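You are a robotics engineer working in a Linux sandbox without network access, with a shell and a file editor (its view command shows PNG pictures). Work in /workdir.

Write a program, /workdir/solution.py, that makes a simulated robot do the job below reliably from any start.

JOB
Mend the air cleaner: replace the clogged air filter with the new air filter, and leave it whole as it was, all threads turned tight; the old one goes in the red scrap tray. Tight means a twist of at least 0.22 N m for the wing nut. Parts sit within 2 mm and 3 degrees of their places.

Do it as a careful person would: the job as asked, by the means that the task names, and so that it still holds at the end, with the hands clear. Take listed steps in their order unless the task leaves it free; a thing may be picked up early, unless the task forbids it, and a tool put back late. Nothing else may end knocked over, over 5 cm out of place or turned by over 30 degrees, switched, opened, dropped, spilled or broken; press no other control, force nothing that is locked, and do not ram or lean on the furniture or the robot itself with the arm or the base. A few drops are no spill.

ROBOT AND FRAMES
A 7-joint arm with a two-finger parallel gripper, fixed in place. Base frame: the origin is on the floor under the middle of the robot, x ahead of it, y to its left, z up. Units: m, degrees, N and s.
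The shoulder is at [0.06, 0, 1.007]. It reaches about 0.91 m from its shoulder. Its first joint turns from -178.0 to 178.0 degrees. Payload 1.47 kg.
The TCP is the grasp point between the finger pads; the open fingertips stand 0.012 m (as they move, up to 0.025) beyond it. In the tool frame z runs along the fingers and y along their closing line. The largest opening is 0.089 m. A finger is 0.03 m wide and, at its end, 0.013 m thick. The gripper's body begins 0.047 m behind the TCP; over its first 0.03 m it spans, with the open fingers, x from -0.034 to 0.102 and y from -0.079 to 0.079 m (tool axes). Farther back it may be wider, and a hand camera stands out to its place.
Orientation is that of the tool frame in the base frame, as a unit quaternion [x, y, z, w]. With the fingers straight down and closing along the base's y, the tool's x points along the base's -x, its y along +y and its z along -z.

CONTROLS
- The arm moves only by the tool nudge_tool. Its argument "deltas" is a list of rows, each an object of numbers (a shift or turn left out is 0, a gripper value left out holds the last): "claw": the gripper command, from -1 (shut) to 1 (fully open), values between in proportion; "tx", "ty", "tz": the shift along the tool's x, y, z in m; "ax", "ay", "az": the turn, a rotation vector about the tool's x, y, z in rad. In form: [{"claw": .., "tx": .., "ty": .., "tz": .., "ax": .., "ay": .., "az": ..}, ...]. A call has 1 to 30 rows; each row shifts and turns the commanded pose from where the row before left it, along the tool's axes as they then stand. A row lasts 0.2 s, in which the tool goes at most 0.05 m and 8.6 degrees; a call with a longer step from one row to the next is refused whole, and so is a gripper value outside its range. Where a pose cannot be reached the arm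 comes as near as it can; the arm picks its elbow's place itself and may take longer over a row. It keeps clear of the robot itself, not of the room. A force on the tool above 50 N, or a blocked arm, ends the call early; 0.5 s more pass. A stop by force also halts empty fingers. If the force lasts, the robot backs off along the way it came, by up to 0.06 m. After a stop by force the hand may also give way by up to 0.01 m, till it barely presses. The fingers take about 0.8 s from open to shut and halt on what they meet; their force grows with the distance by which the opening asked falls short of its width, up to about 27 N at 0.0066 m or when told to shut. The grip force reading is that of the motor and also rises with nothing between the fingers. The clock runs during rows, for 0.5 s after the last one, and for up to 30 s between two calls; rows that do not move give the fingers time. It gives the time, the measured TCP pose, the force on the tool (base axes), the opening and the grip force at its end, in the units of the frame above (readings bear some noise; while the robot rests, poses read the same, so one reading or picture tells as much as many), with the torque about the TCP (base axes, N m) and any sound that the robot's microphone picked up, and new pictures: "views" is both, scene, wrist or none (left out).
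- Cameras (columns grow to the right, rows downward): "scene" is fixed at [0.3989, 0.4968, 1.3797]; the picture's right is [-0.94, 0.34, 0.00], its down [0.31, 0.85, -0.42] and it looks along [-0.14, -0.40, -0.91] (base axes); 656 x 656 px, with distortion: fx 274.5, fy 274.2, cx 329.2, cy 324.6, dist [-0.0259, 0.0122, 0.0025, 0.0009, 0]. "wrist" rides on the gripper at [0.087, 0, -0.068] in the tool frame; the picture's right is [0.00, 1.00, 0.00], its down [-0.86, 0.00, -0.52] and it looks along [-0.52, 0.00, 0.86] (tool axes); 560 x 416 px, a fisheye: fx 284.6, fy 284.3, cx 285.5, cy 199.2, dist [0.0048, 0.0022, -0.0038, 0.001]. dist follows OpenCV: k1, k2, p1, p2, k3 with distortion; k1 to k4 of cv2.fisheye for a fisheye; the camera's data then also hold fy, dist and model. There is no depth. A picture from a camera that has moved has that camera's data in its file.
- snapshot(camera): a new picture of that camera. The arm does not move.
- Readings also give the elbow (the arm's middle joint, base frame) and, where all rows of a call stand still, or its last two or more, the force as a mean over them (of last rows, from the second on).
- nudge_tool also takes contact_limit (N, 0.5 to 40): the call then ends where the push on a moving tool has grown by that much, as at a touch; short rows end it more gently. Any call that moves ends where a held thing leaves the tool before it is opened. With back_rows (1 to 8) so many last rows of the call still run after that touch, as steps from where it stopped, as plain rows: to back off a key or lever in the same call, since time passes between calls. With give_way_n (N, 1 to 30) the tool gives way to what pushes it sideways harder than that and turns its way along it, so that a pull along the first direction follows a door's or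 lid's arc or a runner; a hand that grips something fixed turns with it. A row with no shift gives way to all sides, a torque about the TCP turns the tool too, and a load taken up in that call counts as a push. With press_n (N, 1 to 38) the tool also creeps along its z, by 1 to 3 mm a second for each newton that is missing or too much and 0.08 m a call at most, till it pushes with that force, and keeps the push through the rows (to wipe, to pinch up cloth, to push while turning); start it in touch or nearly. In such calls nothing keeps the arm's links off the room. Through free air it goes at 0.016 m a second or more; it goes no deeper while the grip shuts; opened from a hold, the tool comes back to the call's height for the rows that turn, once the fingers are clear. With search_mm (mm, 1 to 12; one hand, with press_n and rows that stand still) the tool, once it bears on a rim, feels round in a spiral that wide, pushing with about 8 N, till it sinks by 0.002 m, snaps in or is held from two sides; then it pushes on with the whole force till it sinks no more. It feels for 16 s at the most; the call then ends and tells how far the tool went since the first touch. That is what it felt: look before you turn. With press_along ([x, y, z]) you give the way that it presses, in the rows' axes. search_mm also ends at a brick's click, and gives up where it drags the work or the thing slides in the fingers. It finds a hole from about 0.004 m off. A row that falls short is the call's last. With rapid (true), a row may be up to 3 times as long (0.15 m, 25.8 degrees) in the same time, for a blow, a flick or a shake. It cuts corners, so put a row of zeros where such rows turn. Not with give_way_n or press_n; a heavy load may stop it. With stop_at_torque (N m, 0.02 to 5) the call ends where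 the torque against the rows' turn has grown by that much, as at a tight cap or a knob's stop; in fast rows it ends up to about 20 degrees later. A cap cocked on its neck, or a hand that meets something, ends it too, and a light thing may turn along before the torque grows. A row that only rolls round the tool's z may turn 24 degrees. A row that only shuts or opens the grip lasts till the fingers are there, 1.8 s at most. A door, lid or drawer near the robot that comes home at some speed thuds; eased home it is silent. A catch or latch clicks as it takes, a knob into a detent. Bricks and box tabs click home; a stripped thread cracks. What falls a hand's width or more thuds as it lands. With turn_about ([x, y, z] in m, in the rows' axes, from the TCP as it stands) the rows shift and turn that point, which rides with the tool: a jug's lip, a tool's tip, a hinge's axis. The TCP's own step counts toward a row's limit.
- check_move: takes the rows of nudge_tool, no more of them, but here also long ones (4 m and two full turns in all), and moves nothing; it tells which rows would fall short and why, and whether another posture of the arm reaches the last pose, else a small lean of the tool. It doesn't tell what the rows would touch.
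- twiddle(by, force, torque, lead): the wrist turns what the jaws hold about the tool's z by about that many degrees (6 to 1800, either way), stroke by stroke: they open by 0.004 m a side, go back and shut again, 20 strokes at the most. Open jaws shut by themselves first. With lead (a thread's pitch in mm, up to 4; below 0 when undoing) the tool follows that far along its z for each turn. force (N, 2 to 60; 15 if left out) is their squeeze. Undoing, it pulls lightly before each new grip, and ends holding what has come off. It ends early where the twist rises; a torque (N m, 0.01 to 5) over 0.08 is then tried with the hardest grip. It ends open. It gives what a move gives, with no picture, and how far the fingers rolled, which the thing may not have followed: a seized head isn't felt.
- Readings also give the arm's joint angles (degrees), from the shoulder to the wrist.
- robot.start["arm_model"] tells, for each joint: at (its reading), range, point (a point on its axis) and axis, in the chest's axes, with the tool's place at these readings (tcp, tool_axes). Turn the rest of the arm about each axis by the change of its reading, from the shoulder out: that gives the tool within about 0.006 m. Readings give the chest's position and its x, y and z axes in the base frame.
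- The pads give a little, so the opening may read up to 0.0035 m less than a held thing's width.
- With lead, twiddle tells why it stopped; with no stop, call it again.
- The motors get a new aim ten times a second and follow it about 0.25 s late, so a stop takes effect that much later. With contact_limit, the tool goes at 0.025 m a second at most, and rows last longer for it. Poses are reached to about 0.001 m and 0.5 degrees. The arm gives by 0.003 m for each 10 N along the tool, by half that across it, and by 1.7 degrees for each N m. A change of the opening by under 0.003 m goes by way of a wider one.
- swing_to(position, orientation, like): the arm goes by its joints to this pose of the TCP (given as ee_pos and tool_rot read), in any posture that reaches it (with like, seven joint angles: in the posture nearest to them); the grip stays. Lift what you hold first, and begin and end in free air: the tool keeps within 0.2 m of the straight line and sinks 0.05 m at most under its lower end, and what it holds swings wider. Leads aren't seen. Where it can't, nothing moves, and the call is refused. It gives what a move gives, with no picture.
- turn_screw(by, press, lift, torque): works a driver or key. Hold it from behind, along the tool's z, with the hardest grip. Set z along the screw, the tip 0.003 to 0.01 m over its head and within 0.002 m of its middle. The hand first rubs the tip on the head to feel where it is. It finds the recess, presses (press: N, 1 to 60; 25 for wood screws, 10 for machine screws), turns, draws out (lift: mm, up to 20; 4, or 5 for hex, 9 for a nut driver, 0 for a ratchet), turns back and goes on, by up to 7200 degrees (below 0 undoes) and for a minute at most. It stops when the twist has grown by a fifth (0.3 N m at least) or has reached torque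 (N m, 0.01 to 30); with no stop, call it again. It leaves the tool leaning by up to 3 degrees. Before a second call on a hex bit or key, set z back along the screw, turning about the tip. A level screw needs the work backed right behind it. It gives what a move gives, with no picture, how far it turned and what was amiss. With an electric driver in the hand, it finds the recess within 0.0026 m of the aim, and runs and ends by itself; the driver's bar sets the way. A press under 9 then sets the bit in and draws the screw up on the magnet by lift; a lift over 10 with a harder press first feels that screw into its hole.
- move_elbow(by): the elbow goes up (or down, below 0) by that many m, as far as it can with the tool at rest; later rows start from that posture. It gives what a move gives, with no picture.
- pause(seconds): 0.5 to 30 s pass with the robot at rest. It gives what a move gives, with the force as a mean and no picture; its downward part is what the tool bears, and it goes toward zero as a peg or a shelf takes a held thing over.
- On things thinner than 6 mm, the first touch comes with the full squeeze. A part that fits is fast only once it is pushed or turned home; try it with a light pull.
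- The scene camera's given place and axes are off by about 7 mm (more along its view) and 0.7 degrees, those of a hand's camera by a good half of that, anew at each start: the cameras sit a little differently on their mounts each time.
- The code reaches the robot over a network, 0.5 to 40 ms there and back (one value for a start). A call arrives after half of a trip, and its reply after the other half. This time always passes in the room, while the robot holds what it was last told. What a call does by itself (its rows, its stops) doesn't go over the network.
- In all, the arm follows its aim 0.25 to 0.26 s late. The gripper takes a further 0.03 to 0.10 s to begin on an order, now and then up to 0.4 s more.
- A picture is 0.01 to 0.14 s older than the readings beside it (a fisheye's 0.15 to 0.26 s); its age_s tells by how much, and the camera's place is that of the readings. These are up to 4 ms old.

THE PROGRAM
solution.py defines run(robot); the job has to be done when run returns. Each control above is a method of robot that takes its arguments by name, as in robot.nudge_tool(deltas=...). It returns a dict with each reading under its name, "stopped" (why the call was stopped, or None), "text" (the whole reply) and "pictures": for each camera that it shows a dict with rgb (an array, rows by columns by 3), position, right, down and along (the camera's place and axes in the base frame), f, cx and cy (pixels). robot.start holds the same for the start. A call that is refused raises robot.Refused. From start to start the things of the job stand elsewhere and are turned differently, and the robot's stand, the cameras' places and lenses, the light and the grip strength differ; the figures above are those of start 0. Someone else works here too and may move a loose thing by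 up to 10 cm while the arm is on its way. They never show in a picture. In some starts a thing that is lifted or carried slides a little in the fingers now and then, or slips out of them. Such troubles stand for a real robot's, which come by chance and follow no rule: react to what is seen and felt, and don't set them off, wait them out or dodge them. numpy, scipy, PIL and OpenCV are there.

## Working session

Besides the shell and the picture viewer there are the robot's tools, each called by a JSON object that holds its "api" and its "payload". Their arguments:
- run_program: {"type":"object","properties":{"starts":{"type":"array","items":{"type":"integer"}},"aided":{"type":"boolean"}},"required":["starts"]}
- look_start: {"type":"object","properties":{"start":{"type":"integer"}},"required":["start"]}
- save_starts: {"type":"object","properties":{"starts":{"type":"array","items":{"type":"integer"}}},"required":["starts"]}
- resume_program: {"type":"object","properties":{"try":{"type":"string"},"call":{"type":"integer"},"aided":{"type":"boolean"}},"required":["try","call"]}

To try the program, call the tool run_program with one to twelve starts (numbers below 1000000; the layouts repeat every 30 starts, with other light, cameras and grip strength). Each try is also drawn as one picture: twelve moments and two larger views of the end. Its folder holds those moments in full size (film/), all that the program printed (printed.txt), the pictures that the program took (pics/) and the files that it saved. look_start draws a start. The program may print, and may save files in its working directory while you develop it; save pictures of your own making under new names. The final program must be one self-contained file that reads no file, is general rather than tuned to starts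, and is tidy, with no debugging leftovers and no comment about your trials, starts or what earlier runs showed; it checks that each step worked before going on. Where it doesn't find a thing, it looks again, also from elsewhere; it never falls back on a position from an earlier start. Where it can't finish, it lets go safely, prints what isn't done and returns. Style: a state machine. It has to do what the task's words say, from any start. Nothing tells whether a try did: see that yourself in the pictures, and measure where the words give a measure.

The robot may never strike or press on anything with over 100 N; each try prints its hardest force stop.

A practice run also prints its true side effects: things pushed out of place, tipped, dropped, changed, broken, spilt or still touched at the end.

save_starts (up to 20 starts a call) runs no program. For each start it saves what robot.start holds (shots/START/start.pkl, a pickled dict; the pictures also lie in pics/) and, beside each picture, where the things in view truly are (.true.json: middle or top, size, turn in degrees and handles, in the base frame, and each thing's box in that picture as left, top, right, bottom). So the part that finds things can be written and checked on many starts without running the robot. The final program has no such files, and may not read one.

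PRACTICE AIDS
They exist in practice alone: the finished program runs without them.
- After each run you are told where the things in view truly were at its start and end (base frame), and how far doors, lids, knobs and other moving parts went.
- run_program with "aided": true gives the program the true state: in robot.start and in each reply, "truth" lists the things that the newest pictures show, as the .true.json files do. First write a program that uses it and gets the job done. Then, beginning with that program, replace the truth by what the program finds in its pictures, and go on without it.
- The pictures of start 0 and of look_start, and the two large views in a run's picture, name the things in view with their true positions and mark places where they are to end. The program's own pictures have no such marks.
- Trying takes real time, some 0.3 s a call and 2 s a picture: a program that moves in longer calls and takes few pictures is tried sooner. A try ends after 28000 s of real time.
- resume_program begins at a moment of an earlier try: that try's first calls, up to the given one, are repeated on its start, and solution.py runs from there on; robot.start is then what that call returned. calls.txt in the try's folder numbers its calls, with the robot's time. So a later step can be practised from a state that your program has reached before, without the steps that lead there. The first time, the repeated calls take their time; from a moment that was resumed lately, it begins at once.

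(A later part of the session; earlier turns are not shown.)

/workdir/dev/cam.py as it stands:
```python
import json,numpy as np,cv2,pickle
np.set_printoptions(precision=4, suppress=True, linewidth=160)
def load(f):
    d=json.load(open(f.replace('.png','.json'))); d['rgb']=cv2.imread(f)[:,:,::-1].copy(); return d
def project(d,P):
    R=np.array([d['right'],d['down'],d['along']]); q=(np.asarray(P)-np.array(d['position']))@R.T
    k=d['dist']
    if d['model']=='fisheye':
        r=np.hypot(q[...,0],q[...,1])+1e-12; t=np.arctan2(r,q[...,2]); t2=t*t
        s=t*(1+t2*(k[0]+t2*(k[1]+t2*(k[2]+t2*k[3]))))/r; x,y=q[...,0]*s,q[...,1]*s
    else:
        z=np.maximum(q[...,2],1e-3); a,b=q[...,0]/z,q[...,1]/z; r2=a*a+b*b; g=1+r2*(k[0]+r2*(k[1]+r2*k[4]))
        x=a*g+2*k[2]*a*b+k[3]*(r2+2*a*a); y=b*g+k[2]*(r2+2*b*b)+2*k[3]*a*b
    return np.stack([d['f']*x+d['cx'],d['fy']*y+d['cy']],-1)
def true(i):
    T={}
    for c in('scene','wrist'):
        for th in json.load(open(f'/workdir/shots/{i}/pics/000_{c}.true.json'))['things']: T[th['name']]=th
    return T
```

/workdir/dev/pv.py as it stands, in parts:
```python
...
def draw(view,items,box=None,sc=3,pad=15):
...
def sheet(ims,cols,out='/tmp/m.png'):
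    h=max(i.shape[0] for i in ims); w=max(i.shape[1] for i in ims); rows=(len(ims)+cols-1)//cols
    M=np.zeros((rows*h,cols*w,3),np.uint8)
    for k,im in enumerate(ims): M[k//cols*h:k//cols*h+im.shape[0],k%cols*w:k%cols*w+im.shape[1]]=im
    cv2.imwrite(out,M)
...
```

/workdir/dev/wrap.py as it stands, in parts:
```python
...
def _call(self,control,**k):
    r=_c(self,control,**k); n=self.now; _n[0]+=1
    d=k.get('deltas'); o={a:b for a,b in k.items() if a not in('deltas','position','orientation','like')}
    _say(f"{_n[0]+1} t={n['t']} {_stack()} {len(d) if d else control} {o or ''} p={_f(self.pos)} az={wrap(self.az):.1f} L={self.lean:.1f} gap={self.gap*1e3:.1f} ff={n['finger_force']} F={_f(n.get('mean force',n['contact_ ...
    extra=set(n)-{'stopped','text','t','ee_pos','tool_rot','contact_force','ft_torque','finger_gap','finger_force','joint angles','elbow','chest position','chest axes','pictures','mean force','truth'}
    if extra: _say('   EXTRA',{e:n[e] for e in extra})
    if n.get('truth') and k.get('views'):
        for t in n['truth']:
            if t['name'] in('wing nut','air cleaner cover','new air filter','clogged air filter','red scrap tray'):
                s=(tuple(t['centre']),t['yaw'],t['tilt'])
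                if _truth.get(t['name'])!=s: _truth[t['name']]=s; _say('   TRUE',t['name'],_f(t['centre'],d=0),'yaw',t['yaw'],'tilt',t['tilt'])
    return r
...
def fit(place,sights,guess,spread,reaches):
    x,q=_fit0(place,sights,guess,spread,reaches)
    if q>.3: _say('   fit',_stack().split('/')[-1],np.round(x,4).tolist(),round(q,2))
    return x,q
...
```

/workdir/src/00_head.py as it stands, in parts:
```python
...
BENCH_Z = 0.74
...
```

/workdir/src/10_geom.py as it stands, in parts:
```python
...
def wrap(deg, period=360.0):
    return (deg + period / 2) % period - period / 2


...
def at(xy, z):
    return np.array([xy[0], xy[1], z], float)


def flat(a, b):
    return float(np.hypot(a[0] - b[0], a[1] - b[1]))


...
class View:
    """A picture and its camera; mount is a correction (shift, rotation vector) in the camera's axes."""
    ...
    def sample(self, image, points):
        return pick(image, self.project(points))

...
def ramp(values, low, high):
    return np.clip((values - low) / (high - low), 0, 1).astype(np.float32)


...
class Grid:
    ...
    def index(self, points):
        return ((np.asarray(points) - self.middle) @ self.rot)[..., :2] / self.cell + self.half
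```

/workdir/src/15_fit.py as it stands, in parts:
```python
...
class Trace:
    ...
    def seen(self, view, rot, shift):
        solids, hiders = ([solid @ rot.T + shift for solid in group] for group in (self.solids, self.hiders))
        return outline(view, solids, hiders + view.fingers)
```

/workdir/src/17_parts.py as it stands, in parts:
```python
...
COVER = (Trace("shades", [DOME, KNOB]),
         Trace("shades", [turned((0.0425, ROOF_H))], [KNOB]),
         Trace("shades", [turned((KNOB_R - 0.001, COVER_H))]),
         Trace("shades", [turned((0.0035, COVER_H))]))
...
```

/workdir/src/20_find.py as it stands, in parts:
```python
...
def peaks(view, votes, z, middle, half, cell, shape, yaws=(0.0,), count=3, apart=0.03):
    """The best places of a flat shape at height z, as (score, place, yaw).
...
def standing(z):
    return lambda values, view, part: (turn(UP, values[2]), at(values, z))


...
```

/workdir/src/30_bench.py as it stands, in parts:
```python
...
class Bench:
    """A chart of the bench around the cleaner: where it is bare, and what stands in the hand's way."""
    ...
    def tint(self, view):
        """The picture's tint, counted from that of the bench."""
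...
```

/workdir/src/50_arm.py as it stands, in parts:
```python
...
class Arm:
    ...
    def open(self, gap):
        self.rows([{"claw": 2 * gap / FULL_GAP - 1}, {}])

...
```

```bash
cd /workdir && cat > dev/lg.sh <<'E'
#!/bin/bash
# lg.sh run from to
awk -v a=$2 -v b=$3 '/^[0-9]+ t=/{n=$1} n>=a&&n<=b' runs/$1/log.txt | sed -E "s/ ff=[0-9.]+//; s/ q3=.* q7=-?[0-9]+//; s/\{'views': 'wrist'\}//; s/'contact_limit'/cl/; s/stopped in //; s/t=[0-9.]+ //; s/: the force on the tool.*//; s/ Tz=-?0.0[0-9]?//; s/([0-9]+) [a-z_]+\//\1 /" | cut -c1-${4:-150}
E
chmod +x dev/lg.sh; grep -h EXTRA runs/012*/log.txt | sort | uniq -c | sort -rn | head -5; echo; dev/lg.sh 012_start36 150 210
```

```text
     88    EXTRA {"joints allow a turn about the tool's z of": [110.0, -290.0]}
     69    EXTRA {"joints allow a turn about the tool's z of": [210.0, -230.0]}
     68    EXTRA {"joints allow a turn about the tool's z of": [290.0, -110.0]}
     54    EXTRA {"joints allow a turn about the tool's z of": [80.0, -300.0]}
     42    EXTRA {"joints allow a turn about the tool's z of": [270.0, -110.0]}

150 lift/check_hold/look 1  p=[703.6 166.9 939.2] az=30.4 L=0.0 gap=56.8 F=[-0.1 0.2 -1.1]  
   EXTRA {"joints allow a turn about the tool's z of": [200.0, -170.0]}
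   TRUE clogged air filter [703 166 903] yaw 135.0 tilt 0
151 set_down/carry/travel/go 8  p=[584.2 285.8 941.2] az=29.8 L=0.1 gap=56.8 F=[-0.4 -0.2 -0.5]  
   EXTRA {"joints allow a turn about the tool's z of": [190.0, -200.0]}
152 set_down/carry/travel/go 6  p=[586.4 285.5 845.2] az=30.3 L=0.2 gap=56.8 F=[-0.0 0.2 -0.8]  
   EXTRA {"joints allow a turn about the tool's z of": [210.0, -200.0]}
153 set_down/carry/check_hold/look 1  p=[586.6 285.5 845.5] az=30.3 L=0.2 gap=56.8 F=[-0.1 -0.3 -0.7]  
   EXTRA {"joints allow a turn about the tool's z of": [210.0, -200.0]}
   TRUE clogged air filter [586 285 810] yaw 135.0 tilt 0
154 set_down/feel 19 {cl: 2.0} p=[585.7 284.3 814.6] az=29.8 L=0.2 gap=56.8 F=[0.2 -0.4 0.7] STOP row 18
   EXTRA {"joints allow a turn about the tool's z of": [210.0, -200.0], 'row 18': "the force on the tool changed by as much as was asked; the commande
155 set_down/release/open 2  p=[585.7 284.3 814.6] az=29.8 L=0.1 gap=72.3 F=[0.1 0.3 -0.2]  
   EXTRA {"joints allow a turn about the tool's z of": [210.0, -200.0]}
156 set_down/release/rise/go 5  p=[585.9 284.2 844.4] az=29.8 L=0.2 gap=72.3 F=[-0.1 0.1 0.1]  
   EXTRA {"joints allow a turn about the tool's z of": [210.0, -200.0]}
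157 set_down/release/rise/go 6  p=[585.1 284.0 939.5] az=29.8 L=0.4 gap=72.3 F=[-0.3 -0.1 0.1]  
   EXTRA {"joints allow a turn about the tool's z of": [190.0, -200.0]}
158 pick/travel/go 13  p=[768.8 19.1 940.6] az=15.4 L=4.8 gap=72.3 F=[0.3 -0.3 0.4]  
   EXTRA {"joints allow a turn about the tool's z of": [200.0, -170.0]}
159 pick/travel/go 3  p=[768.3 19.2 921.3] az=14.8 L=4.7 gap=72.3 F=[0.2 -0.2 -0.0]  
   EXTRA {"joints allow a turn about the tool's z of": [200.0, -170.0]}
160 pick/look 1  p=[768.4 19.1 921.6] az=14.8 L=4.8 gap=72.3 F=[-0.1 -0.2 0.2]  
   EXTRA {"joints allow a turn about the tool's z of": [200.0, -170.0]}
   TRUE clogged air filter [585 284 779] yaw 135.0 tilt 0
   fit best_standing [0.7696, 0.0201, 0.2192] 0.97
161 pick/travel/go 5  p=[769.3 19.5 858.2] az=15.0 L=5.1 gap=72.3 F=[0.0 -0.1 -0.1]  
   EXTRA {"joints allow a turn about the tool's z of": [200.0, -170.0]}
162 pick/look 1  p=[769.3 19.4 858.4] az=15.0 L=5.1 gap=72.3 F=[-0.1 -0.0 -0.1]  
   EXTRA {"joints allow a turn about the tool's z of": [200.0, -170.0]}
   fit best_standing [0.7694, 0.0201, -0.6368] 0.82
163 pick/grasp/travel/go 3  p=[768.1 20.3 851.9] az=14.8 L=4.9 gap=72.3 F=[-0.1 0.1 0.0]  
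   EXTRA {"joints allow a turn about the tool's z of": [200.0, -170.0]}
164 pick/grasp/open 2  p=[768.1 20.2 851.9] az=14.8 L=4.9 gap=76.1 F=[0.0 -0.0 -0.1]  
   EXTRA {"joints allow a turn about the tool's z of": [200.0, -170.0]}
165 pick/grasp/settle/go 3  p=[769.0 19.9 840.5] az=15.0 L=5.0 gap=76.1 F=[-0.0 -0.1 0.2]  
   EXTRA {"joints allow a turn about the tool's z of": [210.0, -170.0]}
166 pick/grasp/feel 8 {cl: 3.0} p=[768.0 20.0 812.1] az=15.5 L=4.9 gap=76.1 F=[-0.2 0.3 -0.8]  
   EXTRA {"joints allow a turn about the tool's z of": [210.0, -170.0]}
167 pick/grasp/settle/go 3  p=[768.6 19.8 811.5] az=14.9 L=4.9 gap=76.1 F=[-0.0 -0.2 0.2]  
   EXTRA {"joints allow a turn about the tool's z of": [210.0, -170.0]}
168 pick/grasp/settle/go 3  p=[768.8 19.5 813.0] az=15.0 L=5.0 gap=76.1 F=[0.2 -0.2 -0.2]  
   EXTRA {"joints allow a turn about the tool's z of": [210.0, -170.0]}
169 pick/grasp/settle/go 3  p=[767.7 19.6 812.0] az=15.0 L=5.0 gap=76.1 F=[0.0 -0.3 -0.2]  
   EXTRA {"joints allow a turn about the tool's z of": [210.0, -170.0]}
170 pick/grasp/settle/go 3  p=[768.8 19.9 811.7] az=14.8 L=4.9 gap=76.1 F=[0.2 0.1 -0.0]  
   EXTRA {"joints allow a turn about the tool's z of": [210.0, -170.0]}
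171 pick/grasp/shut 3  p=[768.9 20.0 812.0] az=14.9 L=4.9 gap=56.5 F=[-0.1 -0.1 0.1]  
   EXTRA {"joints allow a turn about the tool's z of": [210.0, -170.0]}
172 lift/feel 4 {cl: 10.0} p=[769.1 20.8 827.4] az=14.9 L=4.9 gap=56.5 F=[0.4 -0.8 -0.6]  
   EXTRA {"joints allow a turn about the tool's z of": [210.0, -170.0]}
173 lift/rise/go 5  p=[769.0 19.5 857.9] az=15.0 L=5.0 gap=56.5 F=[0.1 -0.0 -0.3]  
   EXTRA {"joints allow a turn about the tool's z of": [200.0, -170.0]}
174 lift/rise/go 5  p=[765.5 21.8 938.0] az=14.9 L=5.0 gap=56.5 F=[-0.1 -0.0 -0.0]  
   EXTRA {"joints allow a turn about the tool's z of": [200.0, -170.0]}
175 lift/check_hold/look 1  p=[765.4 21.8 937.7] az=14.9 L=5.0 gap=56.5 F=[-0.3 -0.2 -0.8]  
   EXTRA {"joints allow a turn about the tool's z of": [200.0, -170.0]}
   TRUE new air filter [766 22 901] yaw 178.0 tilt 0
   fit check_hold [-0.0045, -0.0002, 0.0704, 5.1436] 0.98
176 insert/carry/travel/go 8  p=[700.7 163.8 942.3] az=15.0 L=5.3 gap=56.5 F=[-0.3 0.2 -0.8]  
   EXTRA {"joints allow a turn about the tool's z of": [190.0, -190.0]}
177 insert/carry/travel/go 3  p=[702.7 166.1 938.2] az=15.0 L=5.3 gap=56.5 F=[-0.1 0.1 -0.3]  
   EXTRA {"joints allow a turn about the tool's z of": [190.0, -190.0]}
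178 insert/carry/check_hold/look 1  p=[702.6 166.0 938.3] az=15.0 L=5.3 gap=56.5 F=[0.1 0.0 -0.7]  
   EXTRA {"joints allow a turn about the tool's z of": [190.0, -190.0]}
   TRUE new air filter [703 166 901] yaw 178.0 tilt 1
   fit check_hold [-0.0043, 0.0, 0.0703, 5.134] 0.91
179 insert/feel 18 {cl: 4.0} p=[701.7 165.5 850.2] az=14.9 L=5.0 gap=56.5 F=[-0.2 -0.4 -0.7]  
   EXTRA {"joints allow a turn about the tool's z of": [200.0, -190.0]}
180 insert/check_hold/look 1  p=[701.8 165.5 850.7] az=14.9 L=5.0 gap=56.5 F=[0.2 0.1 -0.2]  
   EXTRA {"joints allow a turn about the tool's z of": [200.0, -190.0]}
   TRUE new air filter [703 165 814] yaw 178.0 tilt 0
   fit check_hold [-0.0039, 0.0003, 0.0702, 4.8017] 0.98
181 insert/settle/go 3  p=[701.2 166.5 848.7] az=14.9 L=4.7 gap=56.5 F=[0.6 -0.3 -0.5]  
   EXTRA {"joints allow a turn about the tool's z of": [200.0, -190.0]}
182 insert/settle/go 3  p=[702.0 166.4 848.6] az=15.0 L=4.8 gap=56.5 F=[0.0 0.0 -0.7]  
   EXTRA {"joints allow a turn about the tool's z of": [200.0, -190.0]}
183 insert/settle/go 3  p=[702.1 165.5 848.2] az=14.9 L=4.7 gap=56.5 F=[0.1 -0.1 -0.8]  
   EXTRA {"joints allow a turn about the tool's z of": [200.0, -190.0]}
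184 insert/settle/go 3  p=[701.2 165.4 848.1] az=14.9 L=4.7 gap=56.5 F=[-0.1 0.2 -0.7]  
   EXTRA {"joints allow a turn about the tool's z of": [200.0, -190.0]}
185 insert/feel 14 {cl: 4.0} p=[702.6 165.6 826.3] az=15.0 L=4.8 gap=56.5 F=[-0.7 -0.3 0.5] STOP row 14
   EXTRA {"joints allow a turn about the tool's z of": [200.0, -190.0], 'row 14': "the force on the tool changed by as much as was asked; the commande
186 insert/check_hold/look 1  p=[702.2 165.5 826.3] az=14.8 L=5.0 gap=56.5 F=[0.7 0.0 -0.2]  
   EXTRA {"joints allow a turn about the tool's z of": [200.0, -190.0]}
   TRUE new air filter [703 166 789] yaw 178.0 tilt 1
   fit check_hold [-0.0051, 0.0001, 0.0705, 5.495] 0.82
187 insert/release/open 2  p=[702.1 166.0 826.3] az=14.8 L=5.0 gap=75.7 F=[0.3 0.1 0.1]  
   EXTRA {"joints allow a turn about the tool's z of": [200.0, -190.0]}
188 insert/release/rise/go 5  p=[702.6 165.7 856.3] az=14.8 L=5.1 gap=75.7 F=[-0.1 -0.1 0.1]  
   EXTRA {"joints allow a turn about the tool's z of": [200.0, -190.0]}
189 insert/release/rise/go 5  p=[702.3 165.2 940.5] az=14.9 L=4.9 gap=76.1 F=[-0.1 0.2 0.3]  
   EXTRA {"joints allow a turn about the tool's z of": [190.0, -190.0]}
190 pick/travel/go 8  p=[845.1 104.4 940.5] az=-0.1 L=24.7 gap=76.1 F=[0.3 -0.2 0.3]  
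   EXTRA {"joints allow a turn about the tool's z of": [180.0, -190.0]}
191 pick/travel/go 3  p=[845.7 102.4 919.8] az=-0.1 L=25.2 gap=76.1 F=[0.4 -0.4 -0.2]  
   EXTRA {"joints allow a turn about the tool's z of": [180.0, -200.0]}
192 pick/look 1  p=[845.6 102.4 919.9] az=-0.1 L=25.2 gap=76.1 F=[-0.3 -0.2 -0.1]  
   EXTRA {"joints allow a turn about the tool's z of": [180.0, -200.0]}
   TRUE new air filter [703 166 789] yaw 178.0 tilt 0
   fit best_standing [0.8518, 0.1018, 0.818] 0.79
193 pick/travel/go 5  p=[843.5 102.1 854.6] az=-0.1 L=25.2 gap=76.1 F=[0.5 -0.1 -0.3]  
   EXTRA {"joints allow a turn about the tool's z of": [180.0, -200.0]}
194 pick/look 1  p=[843.9 101.9 855.2] az=-0.1 L=25.2 gap=76.1 F=[0.0 0.2 0.2]  
   EXTRA {"joints allow a turn about the tool's z of": [180.0, -200.0]}
   fit best_standing [0.8517, 0.1018, 0.7289] 0.69
195 pick/grasp/travel/go 3  p=[844.0 101.2 850.4] az=0.4 L=24.8 gap=76.1 F=[0.2 -0.3 -0.1]  
   EXTRA {"joints allow a turn about the tool's z of": [180.0, -200.0]}
196 pick/grasp/open 2  p=[844.0 101.2 850.4] az=0.4 L=24.8 gap=59.8 F=[0.1 -0.2 -0.1]  
   EXTRA {"joints allow a turn about the tool's z of": [180.0, -200.0]}
197 pick/grasp/settle/go 3  p=[843.4 102.3 838.4] az=-0.2 L=24.8 gap=59.8 F=[-0.1 -0.1 -0.2]  
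   EXTRA {"joints allow a turn about the tool's z of": [180.0, -200.0]}
198 pick/grasp/settle/go 3  p=[843.9 102.0 838.7] az=0.2 L=25.2 gap=59.8 F=[0.1 0.1 0.2]  
   EXTRA {"joints allow a turn about the tool's z of": [180.0, -200.0]}
199 pick/grasp/feel 8 {cl: 3.0} p=[845.0 102.4 810.5] az=-0.2 L=25.1 gap=59.5 F=[-0.8 -0.5 -0.5]  
   EXTRA {"joints allow a turn about the tool's z of": [180.0, -200.0]}
200 pick/grasp/settle/go 3  p=[844.0 102.1 811.4] az=0.2 L=25.1 gap=60.0 F=[-0.1 0.0 0.1]  
   EXTRA {"joints allow a turn about the tool's z of": [190.0, -200.0]}
201 pick/grasp/settle/go 3  p=[844.0 100.9 810.3] az=-0.3 L=25.2 gap=60.0 F=[-0.2 0.1 -0.3]  
   EXTRA {"joints allow a turn about the tool's z of": [180.0, -200.0]}
202 pick/grasp/settle/go 3  p=[844.1 102.2 810.9] az=0.2 L=24.6 gap=59.8 F=[-0.2 0.2 -0.1]  
   EXTRA {"joints allow a turn about the tool's z of": [180.0, -200.0]}
203 pick/grasp/settle/go 3  p=[844.0 101.3 810.9] az=-0.4 L=25.2 gap=59.8 F=[-0.1 -0.4 0.1]  
   EXTRA {"joints allow a turn about the tool's z of": [190.0, -200.0]}
204 pick/grasp/shut 3  p=[844.2 101.4 811.0] az=-0.4 L=25.2 gap=36.3 F=[0.0 0.0 0.6]  
   EXTRA {"joints allow a turn about the tool's z of": [190.0, -200.0]}
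205 lift/feel 4 {cl: 10.0} p=[845.1 101.7 825.4] az=-0.4 L=25.2 gap=36.3 F=[-0.5 0.6 -0.6]  
   EXTRA {"joints allow a turn about the tool's z of": [180.0, -200.0]}
206 lift/rise/go 5  p=[843.4 100.9 854.3] az=-0.4 L=25.1 gap=36.3 F=[-0.1 0.2 -1.1]  
   EXTRA {"joints allow a turn about the tool's z of": [180.0, -200.0]}
207 lift/rise/go 5  p=[843.8 102.2 940.8] az=-0.4 L=25.1 gap=0.0 F=[-0.0 -0.3 0.2] STOP row 5: the held thing left the tool; the commanded pose is now
   EXTRA {"joints allow a turn about the tool's z of": [180.0, -200.0], 'heard': 'thud', 'row 5': 'the held thing left the tool; the commanded pose is
Traceback (most recent call last):
  File "solution.py", line 1184, in run
    try: job.run()
         ~~~~~~~^^
  File "solution.py", line 908, in run
    self.let_go()
    ~~~~~~~~~~~^^
  File "solution.py", line 904, in run
    state = getattr(self, state)()
  File "solution.py", line 1093, in fit_cover
    self.hands.lift()
    ~~~~~~~~~~~~~~~^^
  File "solution.py", line 819, in lift
    self.rise()
    ~~~~~~~~~^^
  File "solution.py", line 743, in rise
    arm.go(arm.within_reach(at(arm.pos, CARRY_Z), arm.az, arm.lean))
    ~~~~~~^^^^^^^^^^^^^^^^^^^^^^^^^^^^^^^^^^^^^^^^^^^^^^^^^^^^^^^^^^
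  File "solution.py", line 621, in go
    raise Trouble(stopped)
<run_path>.Trouble: row 5: the held thing left the tool; the commanded pose is now the measured one
```

```bash
cd /workdir && n=$(grep -m1 -n 'fit_filter/lift' runs/012_start39/log.txt | cut -d: -f2 | cut -d' ' -f1); dev/lg.sh 012_start39 $((n-8)) $((n+32))
```

```text
184 pick/grasp/open 2  p=[706.6 -447.0 856.7] az=-30.1 L=25.0 gap=76.5 F=[-0.0 0.1 0.3]  
   EXTRA {"joints allow a turn about the tool's z of": [200.0, -180.0]}
185 pick/grasp/settle/go 3  p=[706.1 -447.1 844.2] az=-29.8 L=24.8 gap=76.5 F=[-0.1 0.0 -0.3]  
   EXTRA {"joints allow a turn about the tool's z of": [200.0, -190.0]}
186 pick/grasp/feel 7 {cl: 3.0} p=[708.1 -447.6 816.5] az=-29.8 L=24.8 gap=76.5 F=[0.0 -0.5 0.4]  
   EXTRA {"joints allow a turn about the tool's z of": [200.0, -190.0]}
187 pick/grasp/settle/go 3  p=[706.3 -446.8 816.4] az=-30.3 L=24.9 gap=76.5 F=[0.1 0.1 0.1]  
   EXTRA {"joints allow a turn about the tool's z of": [200.0, -190.0]}
188 pick/grasp/settle/go 3  p=[707.1 -447.3 815.9] az=-30.3 L=25.4 gap=76.5 F=[0.1 0.3 -0.1]  
   EXTRA {"joints allow a turn about the tool's z of": [200.0, -190.0]}
189 pick/grasp/settle/go 3  p=[706.3 -446.9 817.2] az=-29.8 L=24.9 gap=76.5 F=[-0.0 0.0 0.1]  
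   EXTRA {"joints allow a turn about the tool's z of": [200.0, -190.0]}
190 pick/grasp/settle/go 3  p=[706.5 -446.9 816.1] az=-29.8 L=24.9 gap=76.5 F=[0.4 0.1 0.5]  
   EXTRA {"joints allow a turn about the tool's z of": [200.0, -190.0]}
191 pick/grasp/shut 3  p=[706.5 -446.9 816.4] az=-29.8 L=24.9 gap=57.0 F=[-0.2 -0.2 0.3]  
   EXTRA {"joints allow a turn about the tool's z of": [200.0, -190.0]}
192 lift/feel 4 {cl: 10.0} p=[707.3 -448.6 831.3] az=-29.8 L=24.9 gap=57.0 F=[0.0 0.6 -1.0]  
   EXTRA {"joints allow a turn about the tool's z of": [200.0, -190.0]}
193 lift/rise/go 5  p=[706.7 -447.9 860.9] az=-29.8 L=24.7 gap=57.0 F=[-0.3 -0.1 -0.4]  
   EXTRA {"joints allow a turn about the tool's z of": [200.0, -180.0]}
194 lift/rise/go 5  p=[704.5 -448.2 940.3] az=-29.8 L=24.7 gap=57.0 F=[-0.1 0.7 -0.3]  
   EXTRA {"joints allow a turn about the tool's z of": [200.0, -180.0]}
195 lift/check_hold/look 1  p=[704.6 -448.1 940.2] az=-29.8 L=24.7 gap=57.0 F=[-0.2 -0.4 -0.7]  
   EXTRA {"joints allow a turn about the tool's z of": [200.0, -180.0]}
   TRUE new air filter [708 -450 899] yaw -13.0 tilt 0
   fit check_hold [-0.0263, -0.0003, 0.0696, 24.617] 0.99
196 insert/carry/travel/go 10  p=[612.7 -227.5 940.7] az=-29.8 L=24.7 gap=57.0 F=[0.1 0.4 -0.6]  
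   EXTRA {"joints allow a turn about the tool's z of": [210.0, -190.0]}
197 insert/carry/travel/go 3  p=[610.2 -227.9 943.1] az=-29.8 L=24.7 gap=57.0 F=[-0.1 -0.1 -0.4]  
   EXTRA {"joints allow a turn about the tool's z of": [210.0, -190.0]}
198 insert/carry/check_hold/look 1  p=[610.2 -227.9 943.1] az=-29.8 L=24.7 gap=57.0 F=[0.2 -0.2 -0.4]  
   EXTRA {"joints allow a turn about the tool's z of": [210.0, -190.0]}
   TRUE new air filter [614 -230 902] yaw -13.0 tilt 0
   fit check_hold [-0.0259, -0.0004, 0.0701, 24.4068] 0.99
199 insert/feel 18 {cl: 4.0} p=[610.9 -227.5 856.0] az=-29.7 L=24.4 gap=57.0 F=[-0.2 0.1 -0.6]  
   EXTRA {"joints allow a turn about the tool's z of": [210.0, -230.0]}
200 insert/check_hold/look 1  p=[610.9 -227.5 856.3] az=-29.7 L=24.4 gap=57.0 F=[0.2 0.4 -0.6]  
   EXTRA {"joints allow a turn about the tool's z of": [210.0, -230.0]}
   TRUE new air filter [614 -229 815] yaw -13.0 tilt 0
   fit check_hold [-0.0257, -0.0003, 0.0688, 24.4659] 0.97
201 insert/settle/go 3  p=[610.3 -228.5 851.3] az=-29.7 L=24.4 gap=57.0 F=[-0.5 -0.3 -0.6]  
   EXTRA {"joints allow a turn about the tool's z of": [210.0, -230.0]}
202 insert/settle/go 3  p=[610.3 -228.5 851.3] az=-29.7 L=24.4 gap=57.0 F=[0.1 -0.0 -0.7]  
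   EXTRA {"joints allow a turn about the tool's z of": [210.0, -230.0]}
203 insert/settle/go 3  p=[611.1 -228.9 850.3] az=-30.2 L=24.7 gap=57.0 F=[-0.1 -0.3 -1.0]  
   EXTRA {"joints allow a turn about the tool's z of": [210.0, -230.0]}
204 insert/settle/go 3  p=[610.6 -228.3 851.6] az=-29.5 L=24.7 gap=57.0 F=[-0.3 -0.3 -0.2]  
   EXTRA {"joints allow a turn about the tool's z of": [210.0, -230.0]}
205 insert/feel 15 {cl: 4.0} p=[611.0 -228.1 830.5] az=-29.6 L=24.5 gap=57.0 F=[0.5 -0.9 1.3] STOP row 14
   EXTRA {"joints allow a turn about the tool's z of": [210.0, -230.0], 'row 14': "the force on the tool changed by as much as was asked; the commande
206 insert/check_hold/look 1  p=[611.0 -228.1 830.5] az=-29.6 L=24.5 gap=57.0 F=[0.4 -0.6 1.0]  
   EXTRA {"joints allow a turn about the tool's z of": [210.0, -230.0]}
   TRUE new air filter [615 -230 789] yaw -13.0 tilt 0
   fit check_hold [-0.0256, -0.0005, 0.0688, 24.6541] 0.89
207 insert/go 3  p=[610.1 -227.6 842.0] az=-29.6 L=24.3 gap=57.0 F=[-0.3 0.2 -0.5]  
   EXTRA {"joints allow a turn about the tool's z of": [210.0, -230.0]}
208 insert/check_hold/look 1  p=[610.1 -227.6 842.0] az=-29.6 L=24.3 gap=57.0 F=[-0.1 -0.0 -0.4]  
   EXTRA {"joints allow a turn about the tool's z of": [210.0, -230.0]}
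   TRUE new air filter [613 -229 801] yaw -13.0 tilt 0
   fit check_hold [-0.0256, -0.0004, 0.0684, 24.3577] 0.98
209 insert/settle/go 3  p=[612.3 -229.0 851.0] az=-30.1 L=24.4 gap=57.0 F=[0.3 -0.1 -0.4]  
   EXTRA {"joints allow a turn about the tool's z of": [210.0, -230.0]}
210 insert/settle/go 3  p=[613.0 -228.4 850.6] az=-29.8 L=24.3 gap=57.0 F=[0.1 0.2 -0.5]  
   EXTRA {"joints allow a turn about the tool's z of": [210.0, -230.0]}
211 insert/settle/go 3  p=[612.2 -229.1 850.4] az=-29.8 L=24.3 gap=57.0 F=[0.1 0.2 -0.5]  
   EXTRA {"joints allow a turn about the tool's z of": [210.0, -230.0]}
212 insert/settle/go 3  p=[611.7 -228.0 851.3] az=-29.8 L=24.3 gap=57.0 F=[-0.1 0.1 -0.3]  
   EXTRA {"joints allow a turn about the tool's z of": [210.0, -230.0]}
213 insert/feel 15 {cl: 4.0} p=[612.1 -228.2 830.5] az=-29.9 L=24.5 gap=57.0 F=[-0.5 -0.9 0.5] STOP row 13
   EXTRA {"joints allow a turn about the tool's z of": [210.0, -230.0], 'row 13': "the force on the tool changed by as much as was asked; the commande
214 insert/check_hold/look 1  p=[612.4 -228.2 830.6] az=-29.9 L=24.1 gap=57.0 F=[-0.9 -0.3 0.4]  
   EXTRA {"joints allow a turn about the tool's z of": [210.0, -230.0]}
   TRUE new air filter [616 -230 789] yaw -13.0 tilt 1
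   fit check_hold [-0.0257, -0.0002, 0.0686, 24.7341] 0.94
215 insert/go 3  p=[613.1 -227.7 841.8] az=-29.8 L=24.4 gap=57.0 F=[-0.4 -0.3 -0.5]  
   EXTRA {"joints allow a turn about the tool's z of": [210.0, -230.0]}
216 insert/check_hold/look 1  p=[613.0 -227.8 841.7] az=-29.8 L=24.3 gap=57.0 F=[0.1 0.1 -0.6]  
   EXTRA {"joints allow a turn about the tool's z of": [210.0, -230.0]}
   TRUE new air filter [616 -229 800] yaw -13.0 tilt 0
   fit check_hold [-0.0256, -0.0003, 0.0682, 24.4908] 0.98
217 insert/settle/go 3  p=[611.2 -226.4 850.7] az=-29.9 L=24.8 gap=57.0 F=[-0.2 0.2 -0.4]  
   EXTRA {"joints allow a turn about the tool's z of": [210.0, -230.0]}
218 insert/settle/go 3  p=[611.8 -227.5 851.8] az=-29.8 L=24.3 gap=57.0 F=[0.1 0.1 -0.7]  
   EXTRA {"joints allow a turn about the tool's z of": [210.0, -230.0]}
219 insert/settle/go 3  p=[612.4 -226.4 850.1] az=-29.8 L=24.3 gap=57.0 F=[-0.0 -0.0 -0.7]  
   EXTRA {"joints allow a turn about the tool's z of": [210.0, -230.0]}
220 insert/settle/go 3  p=[611.1 -227.7 851.5] az=-29.5 L=24.6 gap=57.0 F=[-0.5 0.2 -0.8]  
   EXTRA {"joints allow a turn about the tool's z of": [210.0, -230.0]}
221 insert/feel 15 {cl: 4.0} p=[611.4 -227.7 830.3] az=-29.5 L=24.6 gap=57.0 F=[0.7 -1.7 0.4] STOP row 14
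   EXTRA {"joints allow a turn about the tool's z of": [210.0, -230.0], 'row 14': "the force on the tool changed by as much as was asked; the commande
222 insert/check_hold/look 1  p=[611.1 -227.6 830.3] az=-29.5 L=24.9 gap=57.0 F=[0.9 -1.8 0.3]  
   EXTRA {"joints allow a turn about the tool's z of": [210.0, -230.0]}
   TRUE new air filter [615 -230 789] yaw -12.0 tilt 0
   fit check_hold [-0.0259, -0.0002, 0.0685, 24.8508] 0.86
223 insert/go 3  p=[611.0 -226.3 842.3] az=-30.1 L=24.3 gap=57.0 F=[-0.1 -0.1 -0.5]  
   EXTRA {"joints allow a turn about the tool's z of": [210.0, -230.0]}
224 insert/check_hold/look 1  p=[610.9 -226.5 842.3] az=-30.1 L=24.3 gap=57.0 F=[-0.0 -0.0 -0.5]  
   EXTRA {"joints allow a turn about the tool's z of": [210.0, -230.0]}
   TRUE new air filter [614 -228 801] yaw -13.0 tilt 0
   fit check_hold [-0.0251, -0.0003, 0.0688, 24.111] 0.97
```

```bash
cd /workdir && python - <<'E'
s=open('dev/wrap.py').read()
a=s.index("    extra=set(n)"); b=s.index("    if n.get('truth')")
s=s[:a]+s[b:]
s=s.replace("('SOUND '+str(n['sound'])) if n.get('sound') else ''","('HEARD '+str(n['heard'])) if n.get('heard') else ''")
open('dev/wrap.py','w').write(s)
E
sed -i 's#runs/$1/log.txt | sed#runs/$1/log.txt | grep -v EXTRA | sed#' dev/lg.sh
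grep -E "TRUE (wing|air cl)" runs/012_start32/log.txt | cut -c1-70 | tail -8;  grep -E "TRUE" runs/012_start42/log.txt | cut -c8-70 | grep -E "wing|cover" | awk '!s[$0]++' | tail -22 | tr '\n' ';'
cat >> dev/pv.py <<'E'
def runlog(r):
    L=pickle.load(open(f'/workdir/runs/{r}/log.pkl','rb')); fs=sorted(glob.glob(f'/workdir/runs/{r}/pics/*wrist.png'),key=lambda f:int(f.split('/')[-1].split('_')[0]))[1:]
    assert len(fs)==len(L['views']),(len(fs),len(L['views']))
    for d,f in zip(L['views'],fs): d['file']=f
    return L
def mkview(L,d):
    p=dict(d['picture']); p['rgb']=cv2.imread(d['file'])[:,:,::-1].copy(); return View(p,L['mount'],d['fingers'])
def mkbench(L):
    b=Bench(at(L['cleaner'],0),L['cleaner'][2]); b.like,b.unlike=L['bench']; return b
def tr(d,name):
    return next((t for t in d['truth'] or [] if t['name']==name),None)
def overlay(v,part,rot,shift,**k): return draw(v,[(t.seen(v,rot,shift)[0],(0,0,255)) for t in part],**k)
E
cat > /tmp/t9.py <<'E'
exec(open('/workdir/dev/pv.py').read())
ims=[]
for r in('012_start32','012_start36','012_start42'):
    L=runlog(r); b=mkbench(L); k=0
    for d in L['views']:
        if d['where'].startswith('fit_cover/pick') and 'check' not in d['where'] and k<2:
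            k+=1; v=mkview(L,d); t=tr(d,'air cleaner cover'); c=t['centre']
            grey = ramp(b.tint(v)[..., 1], 0.05, 0.11) * (1 - v.blue)
            sp=peaks(v, grey, BENCH_Z + 0.025, c, .15, 0.003, cover_shape)
            x,q=fit(standing(.74),[(v,COVER)],[c[0],c[1],0],[.01,.01,15],(8,4,2))
            print(r,d['call'],[(round(s,2),round(flat(p,c),3)) for s,p,_ in sp],(x[:2]-c[:2]).round(4),round(q,2),v.sample(b.tint(v),at(c,.78)+np.array([[.03,0,0],[0,.03,0],[-.03,0,0]])).round(2).tolist())
            ims.append(overlay(v,COVER,np.eye(3),at(x,.74),sc=2.5))
sheet(ims,3)
E
python /tmp/t9.py
```

```text
   TRUE wing nut [251 506 851] yaw -45.0 tilt 0
   TRUE air cleaner cover [251 506 815] yaw -45.0 tilt 0
   TRUE wing nut [250 505 914] yaw -21.0 tilt 0
   TRUE wing nut [109 663 779] yaw -90.0 tilt 0
   TRUE air cleaner cover [252 506 902] yaw -45.0 tilt 0
   TRUE wing nut [112 661 749] yaw -90.0 tilt 0
   TRUE air cleaner cover [189 642 796] yaw -46.0 tilt 1
   TRUE air cleaner cover [189 640 768] yaw -45.0 tilt 0
 air cleaner cover [320 535 814] yaw 0.0 tilt 0; wing nut [320 535 851] yaw 0.0 tilt 0; air cleaner cover [320 535 815] yaw 0.0 tilt 0; wing nut [321 534 914] yaw 154.0 tilt 0; wing nut [180 425 780] yaw 105.0 tilt 0; air cleaner cover [321 534 900] yaw 0.0 tilt 0; wing nut [179 426 749] yaw 105.0 tilt 0; air cleaner cover [89 467 798] yaw 0.0 tilt 0; air cleaner cover [88 468 768] yaw 0.0 tilt 0; air cleaner cover [89 468 901] yaw 0.0 tilt 0; air cleaner cover [321 535 894] yaw 0.0 tilt 1; air cleaner cover [321 535 841] yaw 0.0 tilt 0; air cleaner cover [320 535 815] yaw -1.0 tilt 0; wing nut [178 427 914] yaw 105.0 tilt 0; wing nut [320 535 872] yaw -156.0 tilt 0; wing nut [320 535 856] yaw -76.0 tilt 0; air cleaner cover [320 535 814] yaw -1.0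 tilt 0; wing nut [320 535 851] yaw 139.0 tilt 0;012_start32 221 [(0.36, 0.093), (0.29, 0.093), (0.27, 0.067)] [-0.0004 -0.0005] 0.71 [[0.009999999776482582, 0.05999999865889549], [0.019999999552965164, 0.07000000029802322], [0.009999999776482582, 0.07000000029802322]]
012_start32 227 [(0.34, 0.097), (0.33, 0.093), (0.28, 0.127)] [-0.0005 -0.0006] 0.78 [[0.009999999776482582, 0.05999999865889549], [0.009999999776482582, 0.05999999865889549], [0.009999999776482582, 0.07000000029802322]]
012_start36 192 [(0.44, 0.004), (0.28, 0.031), (0.27, 0.11)] [-0.0002 -0.0002] 0.81 [[0.009999999776482582, 0.07999999821186066], [0.029999999329447746, 0.07000000029802322], [0.029999999329447746, 0.07000000029802322]]
012_start36 194 [(0.37, 0.0), (0.28, 0.03), (0.21, 0.031)] [-0.0003 -0.0002] 0.7 [[0.009999999776482582, 0.07999999821186066], [0.03999999910593033, 0.05999999865889549], [0.03999999910593033, 0.07000000029802322]]
012_start42 215 [(0.49, 0.004), (0.24, 0.028), (0.24, 0.034)] [0.0005 0.    ] 0.76 [[0.0, 0.07999999821186066], [0.0, 0.07999999821186066], [0.009999999776482582, 0.09000000357627869]]
012_start42 217 [(0.48, 0.003), (0.25, 0.032), (0.22, 0.032)] [ 0.0001 -0.0003] 0.7 [[0.009999999776482582, 0.09000000357627869], [-0.0, 0.07999999821186066], [0.0, 0.07999999821186066]]
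```

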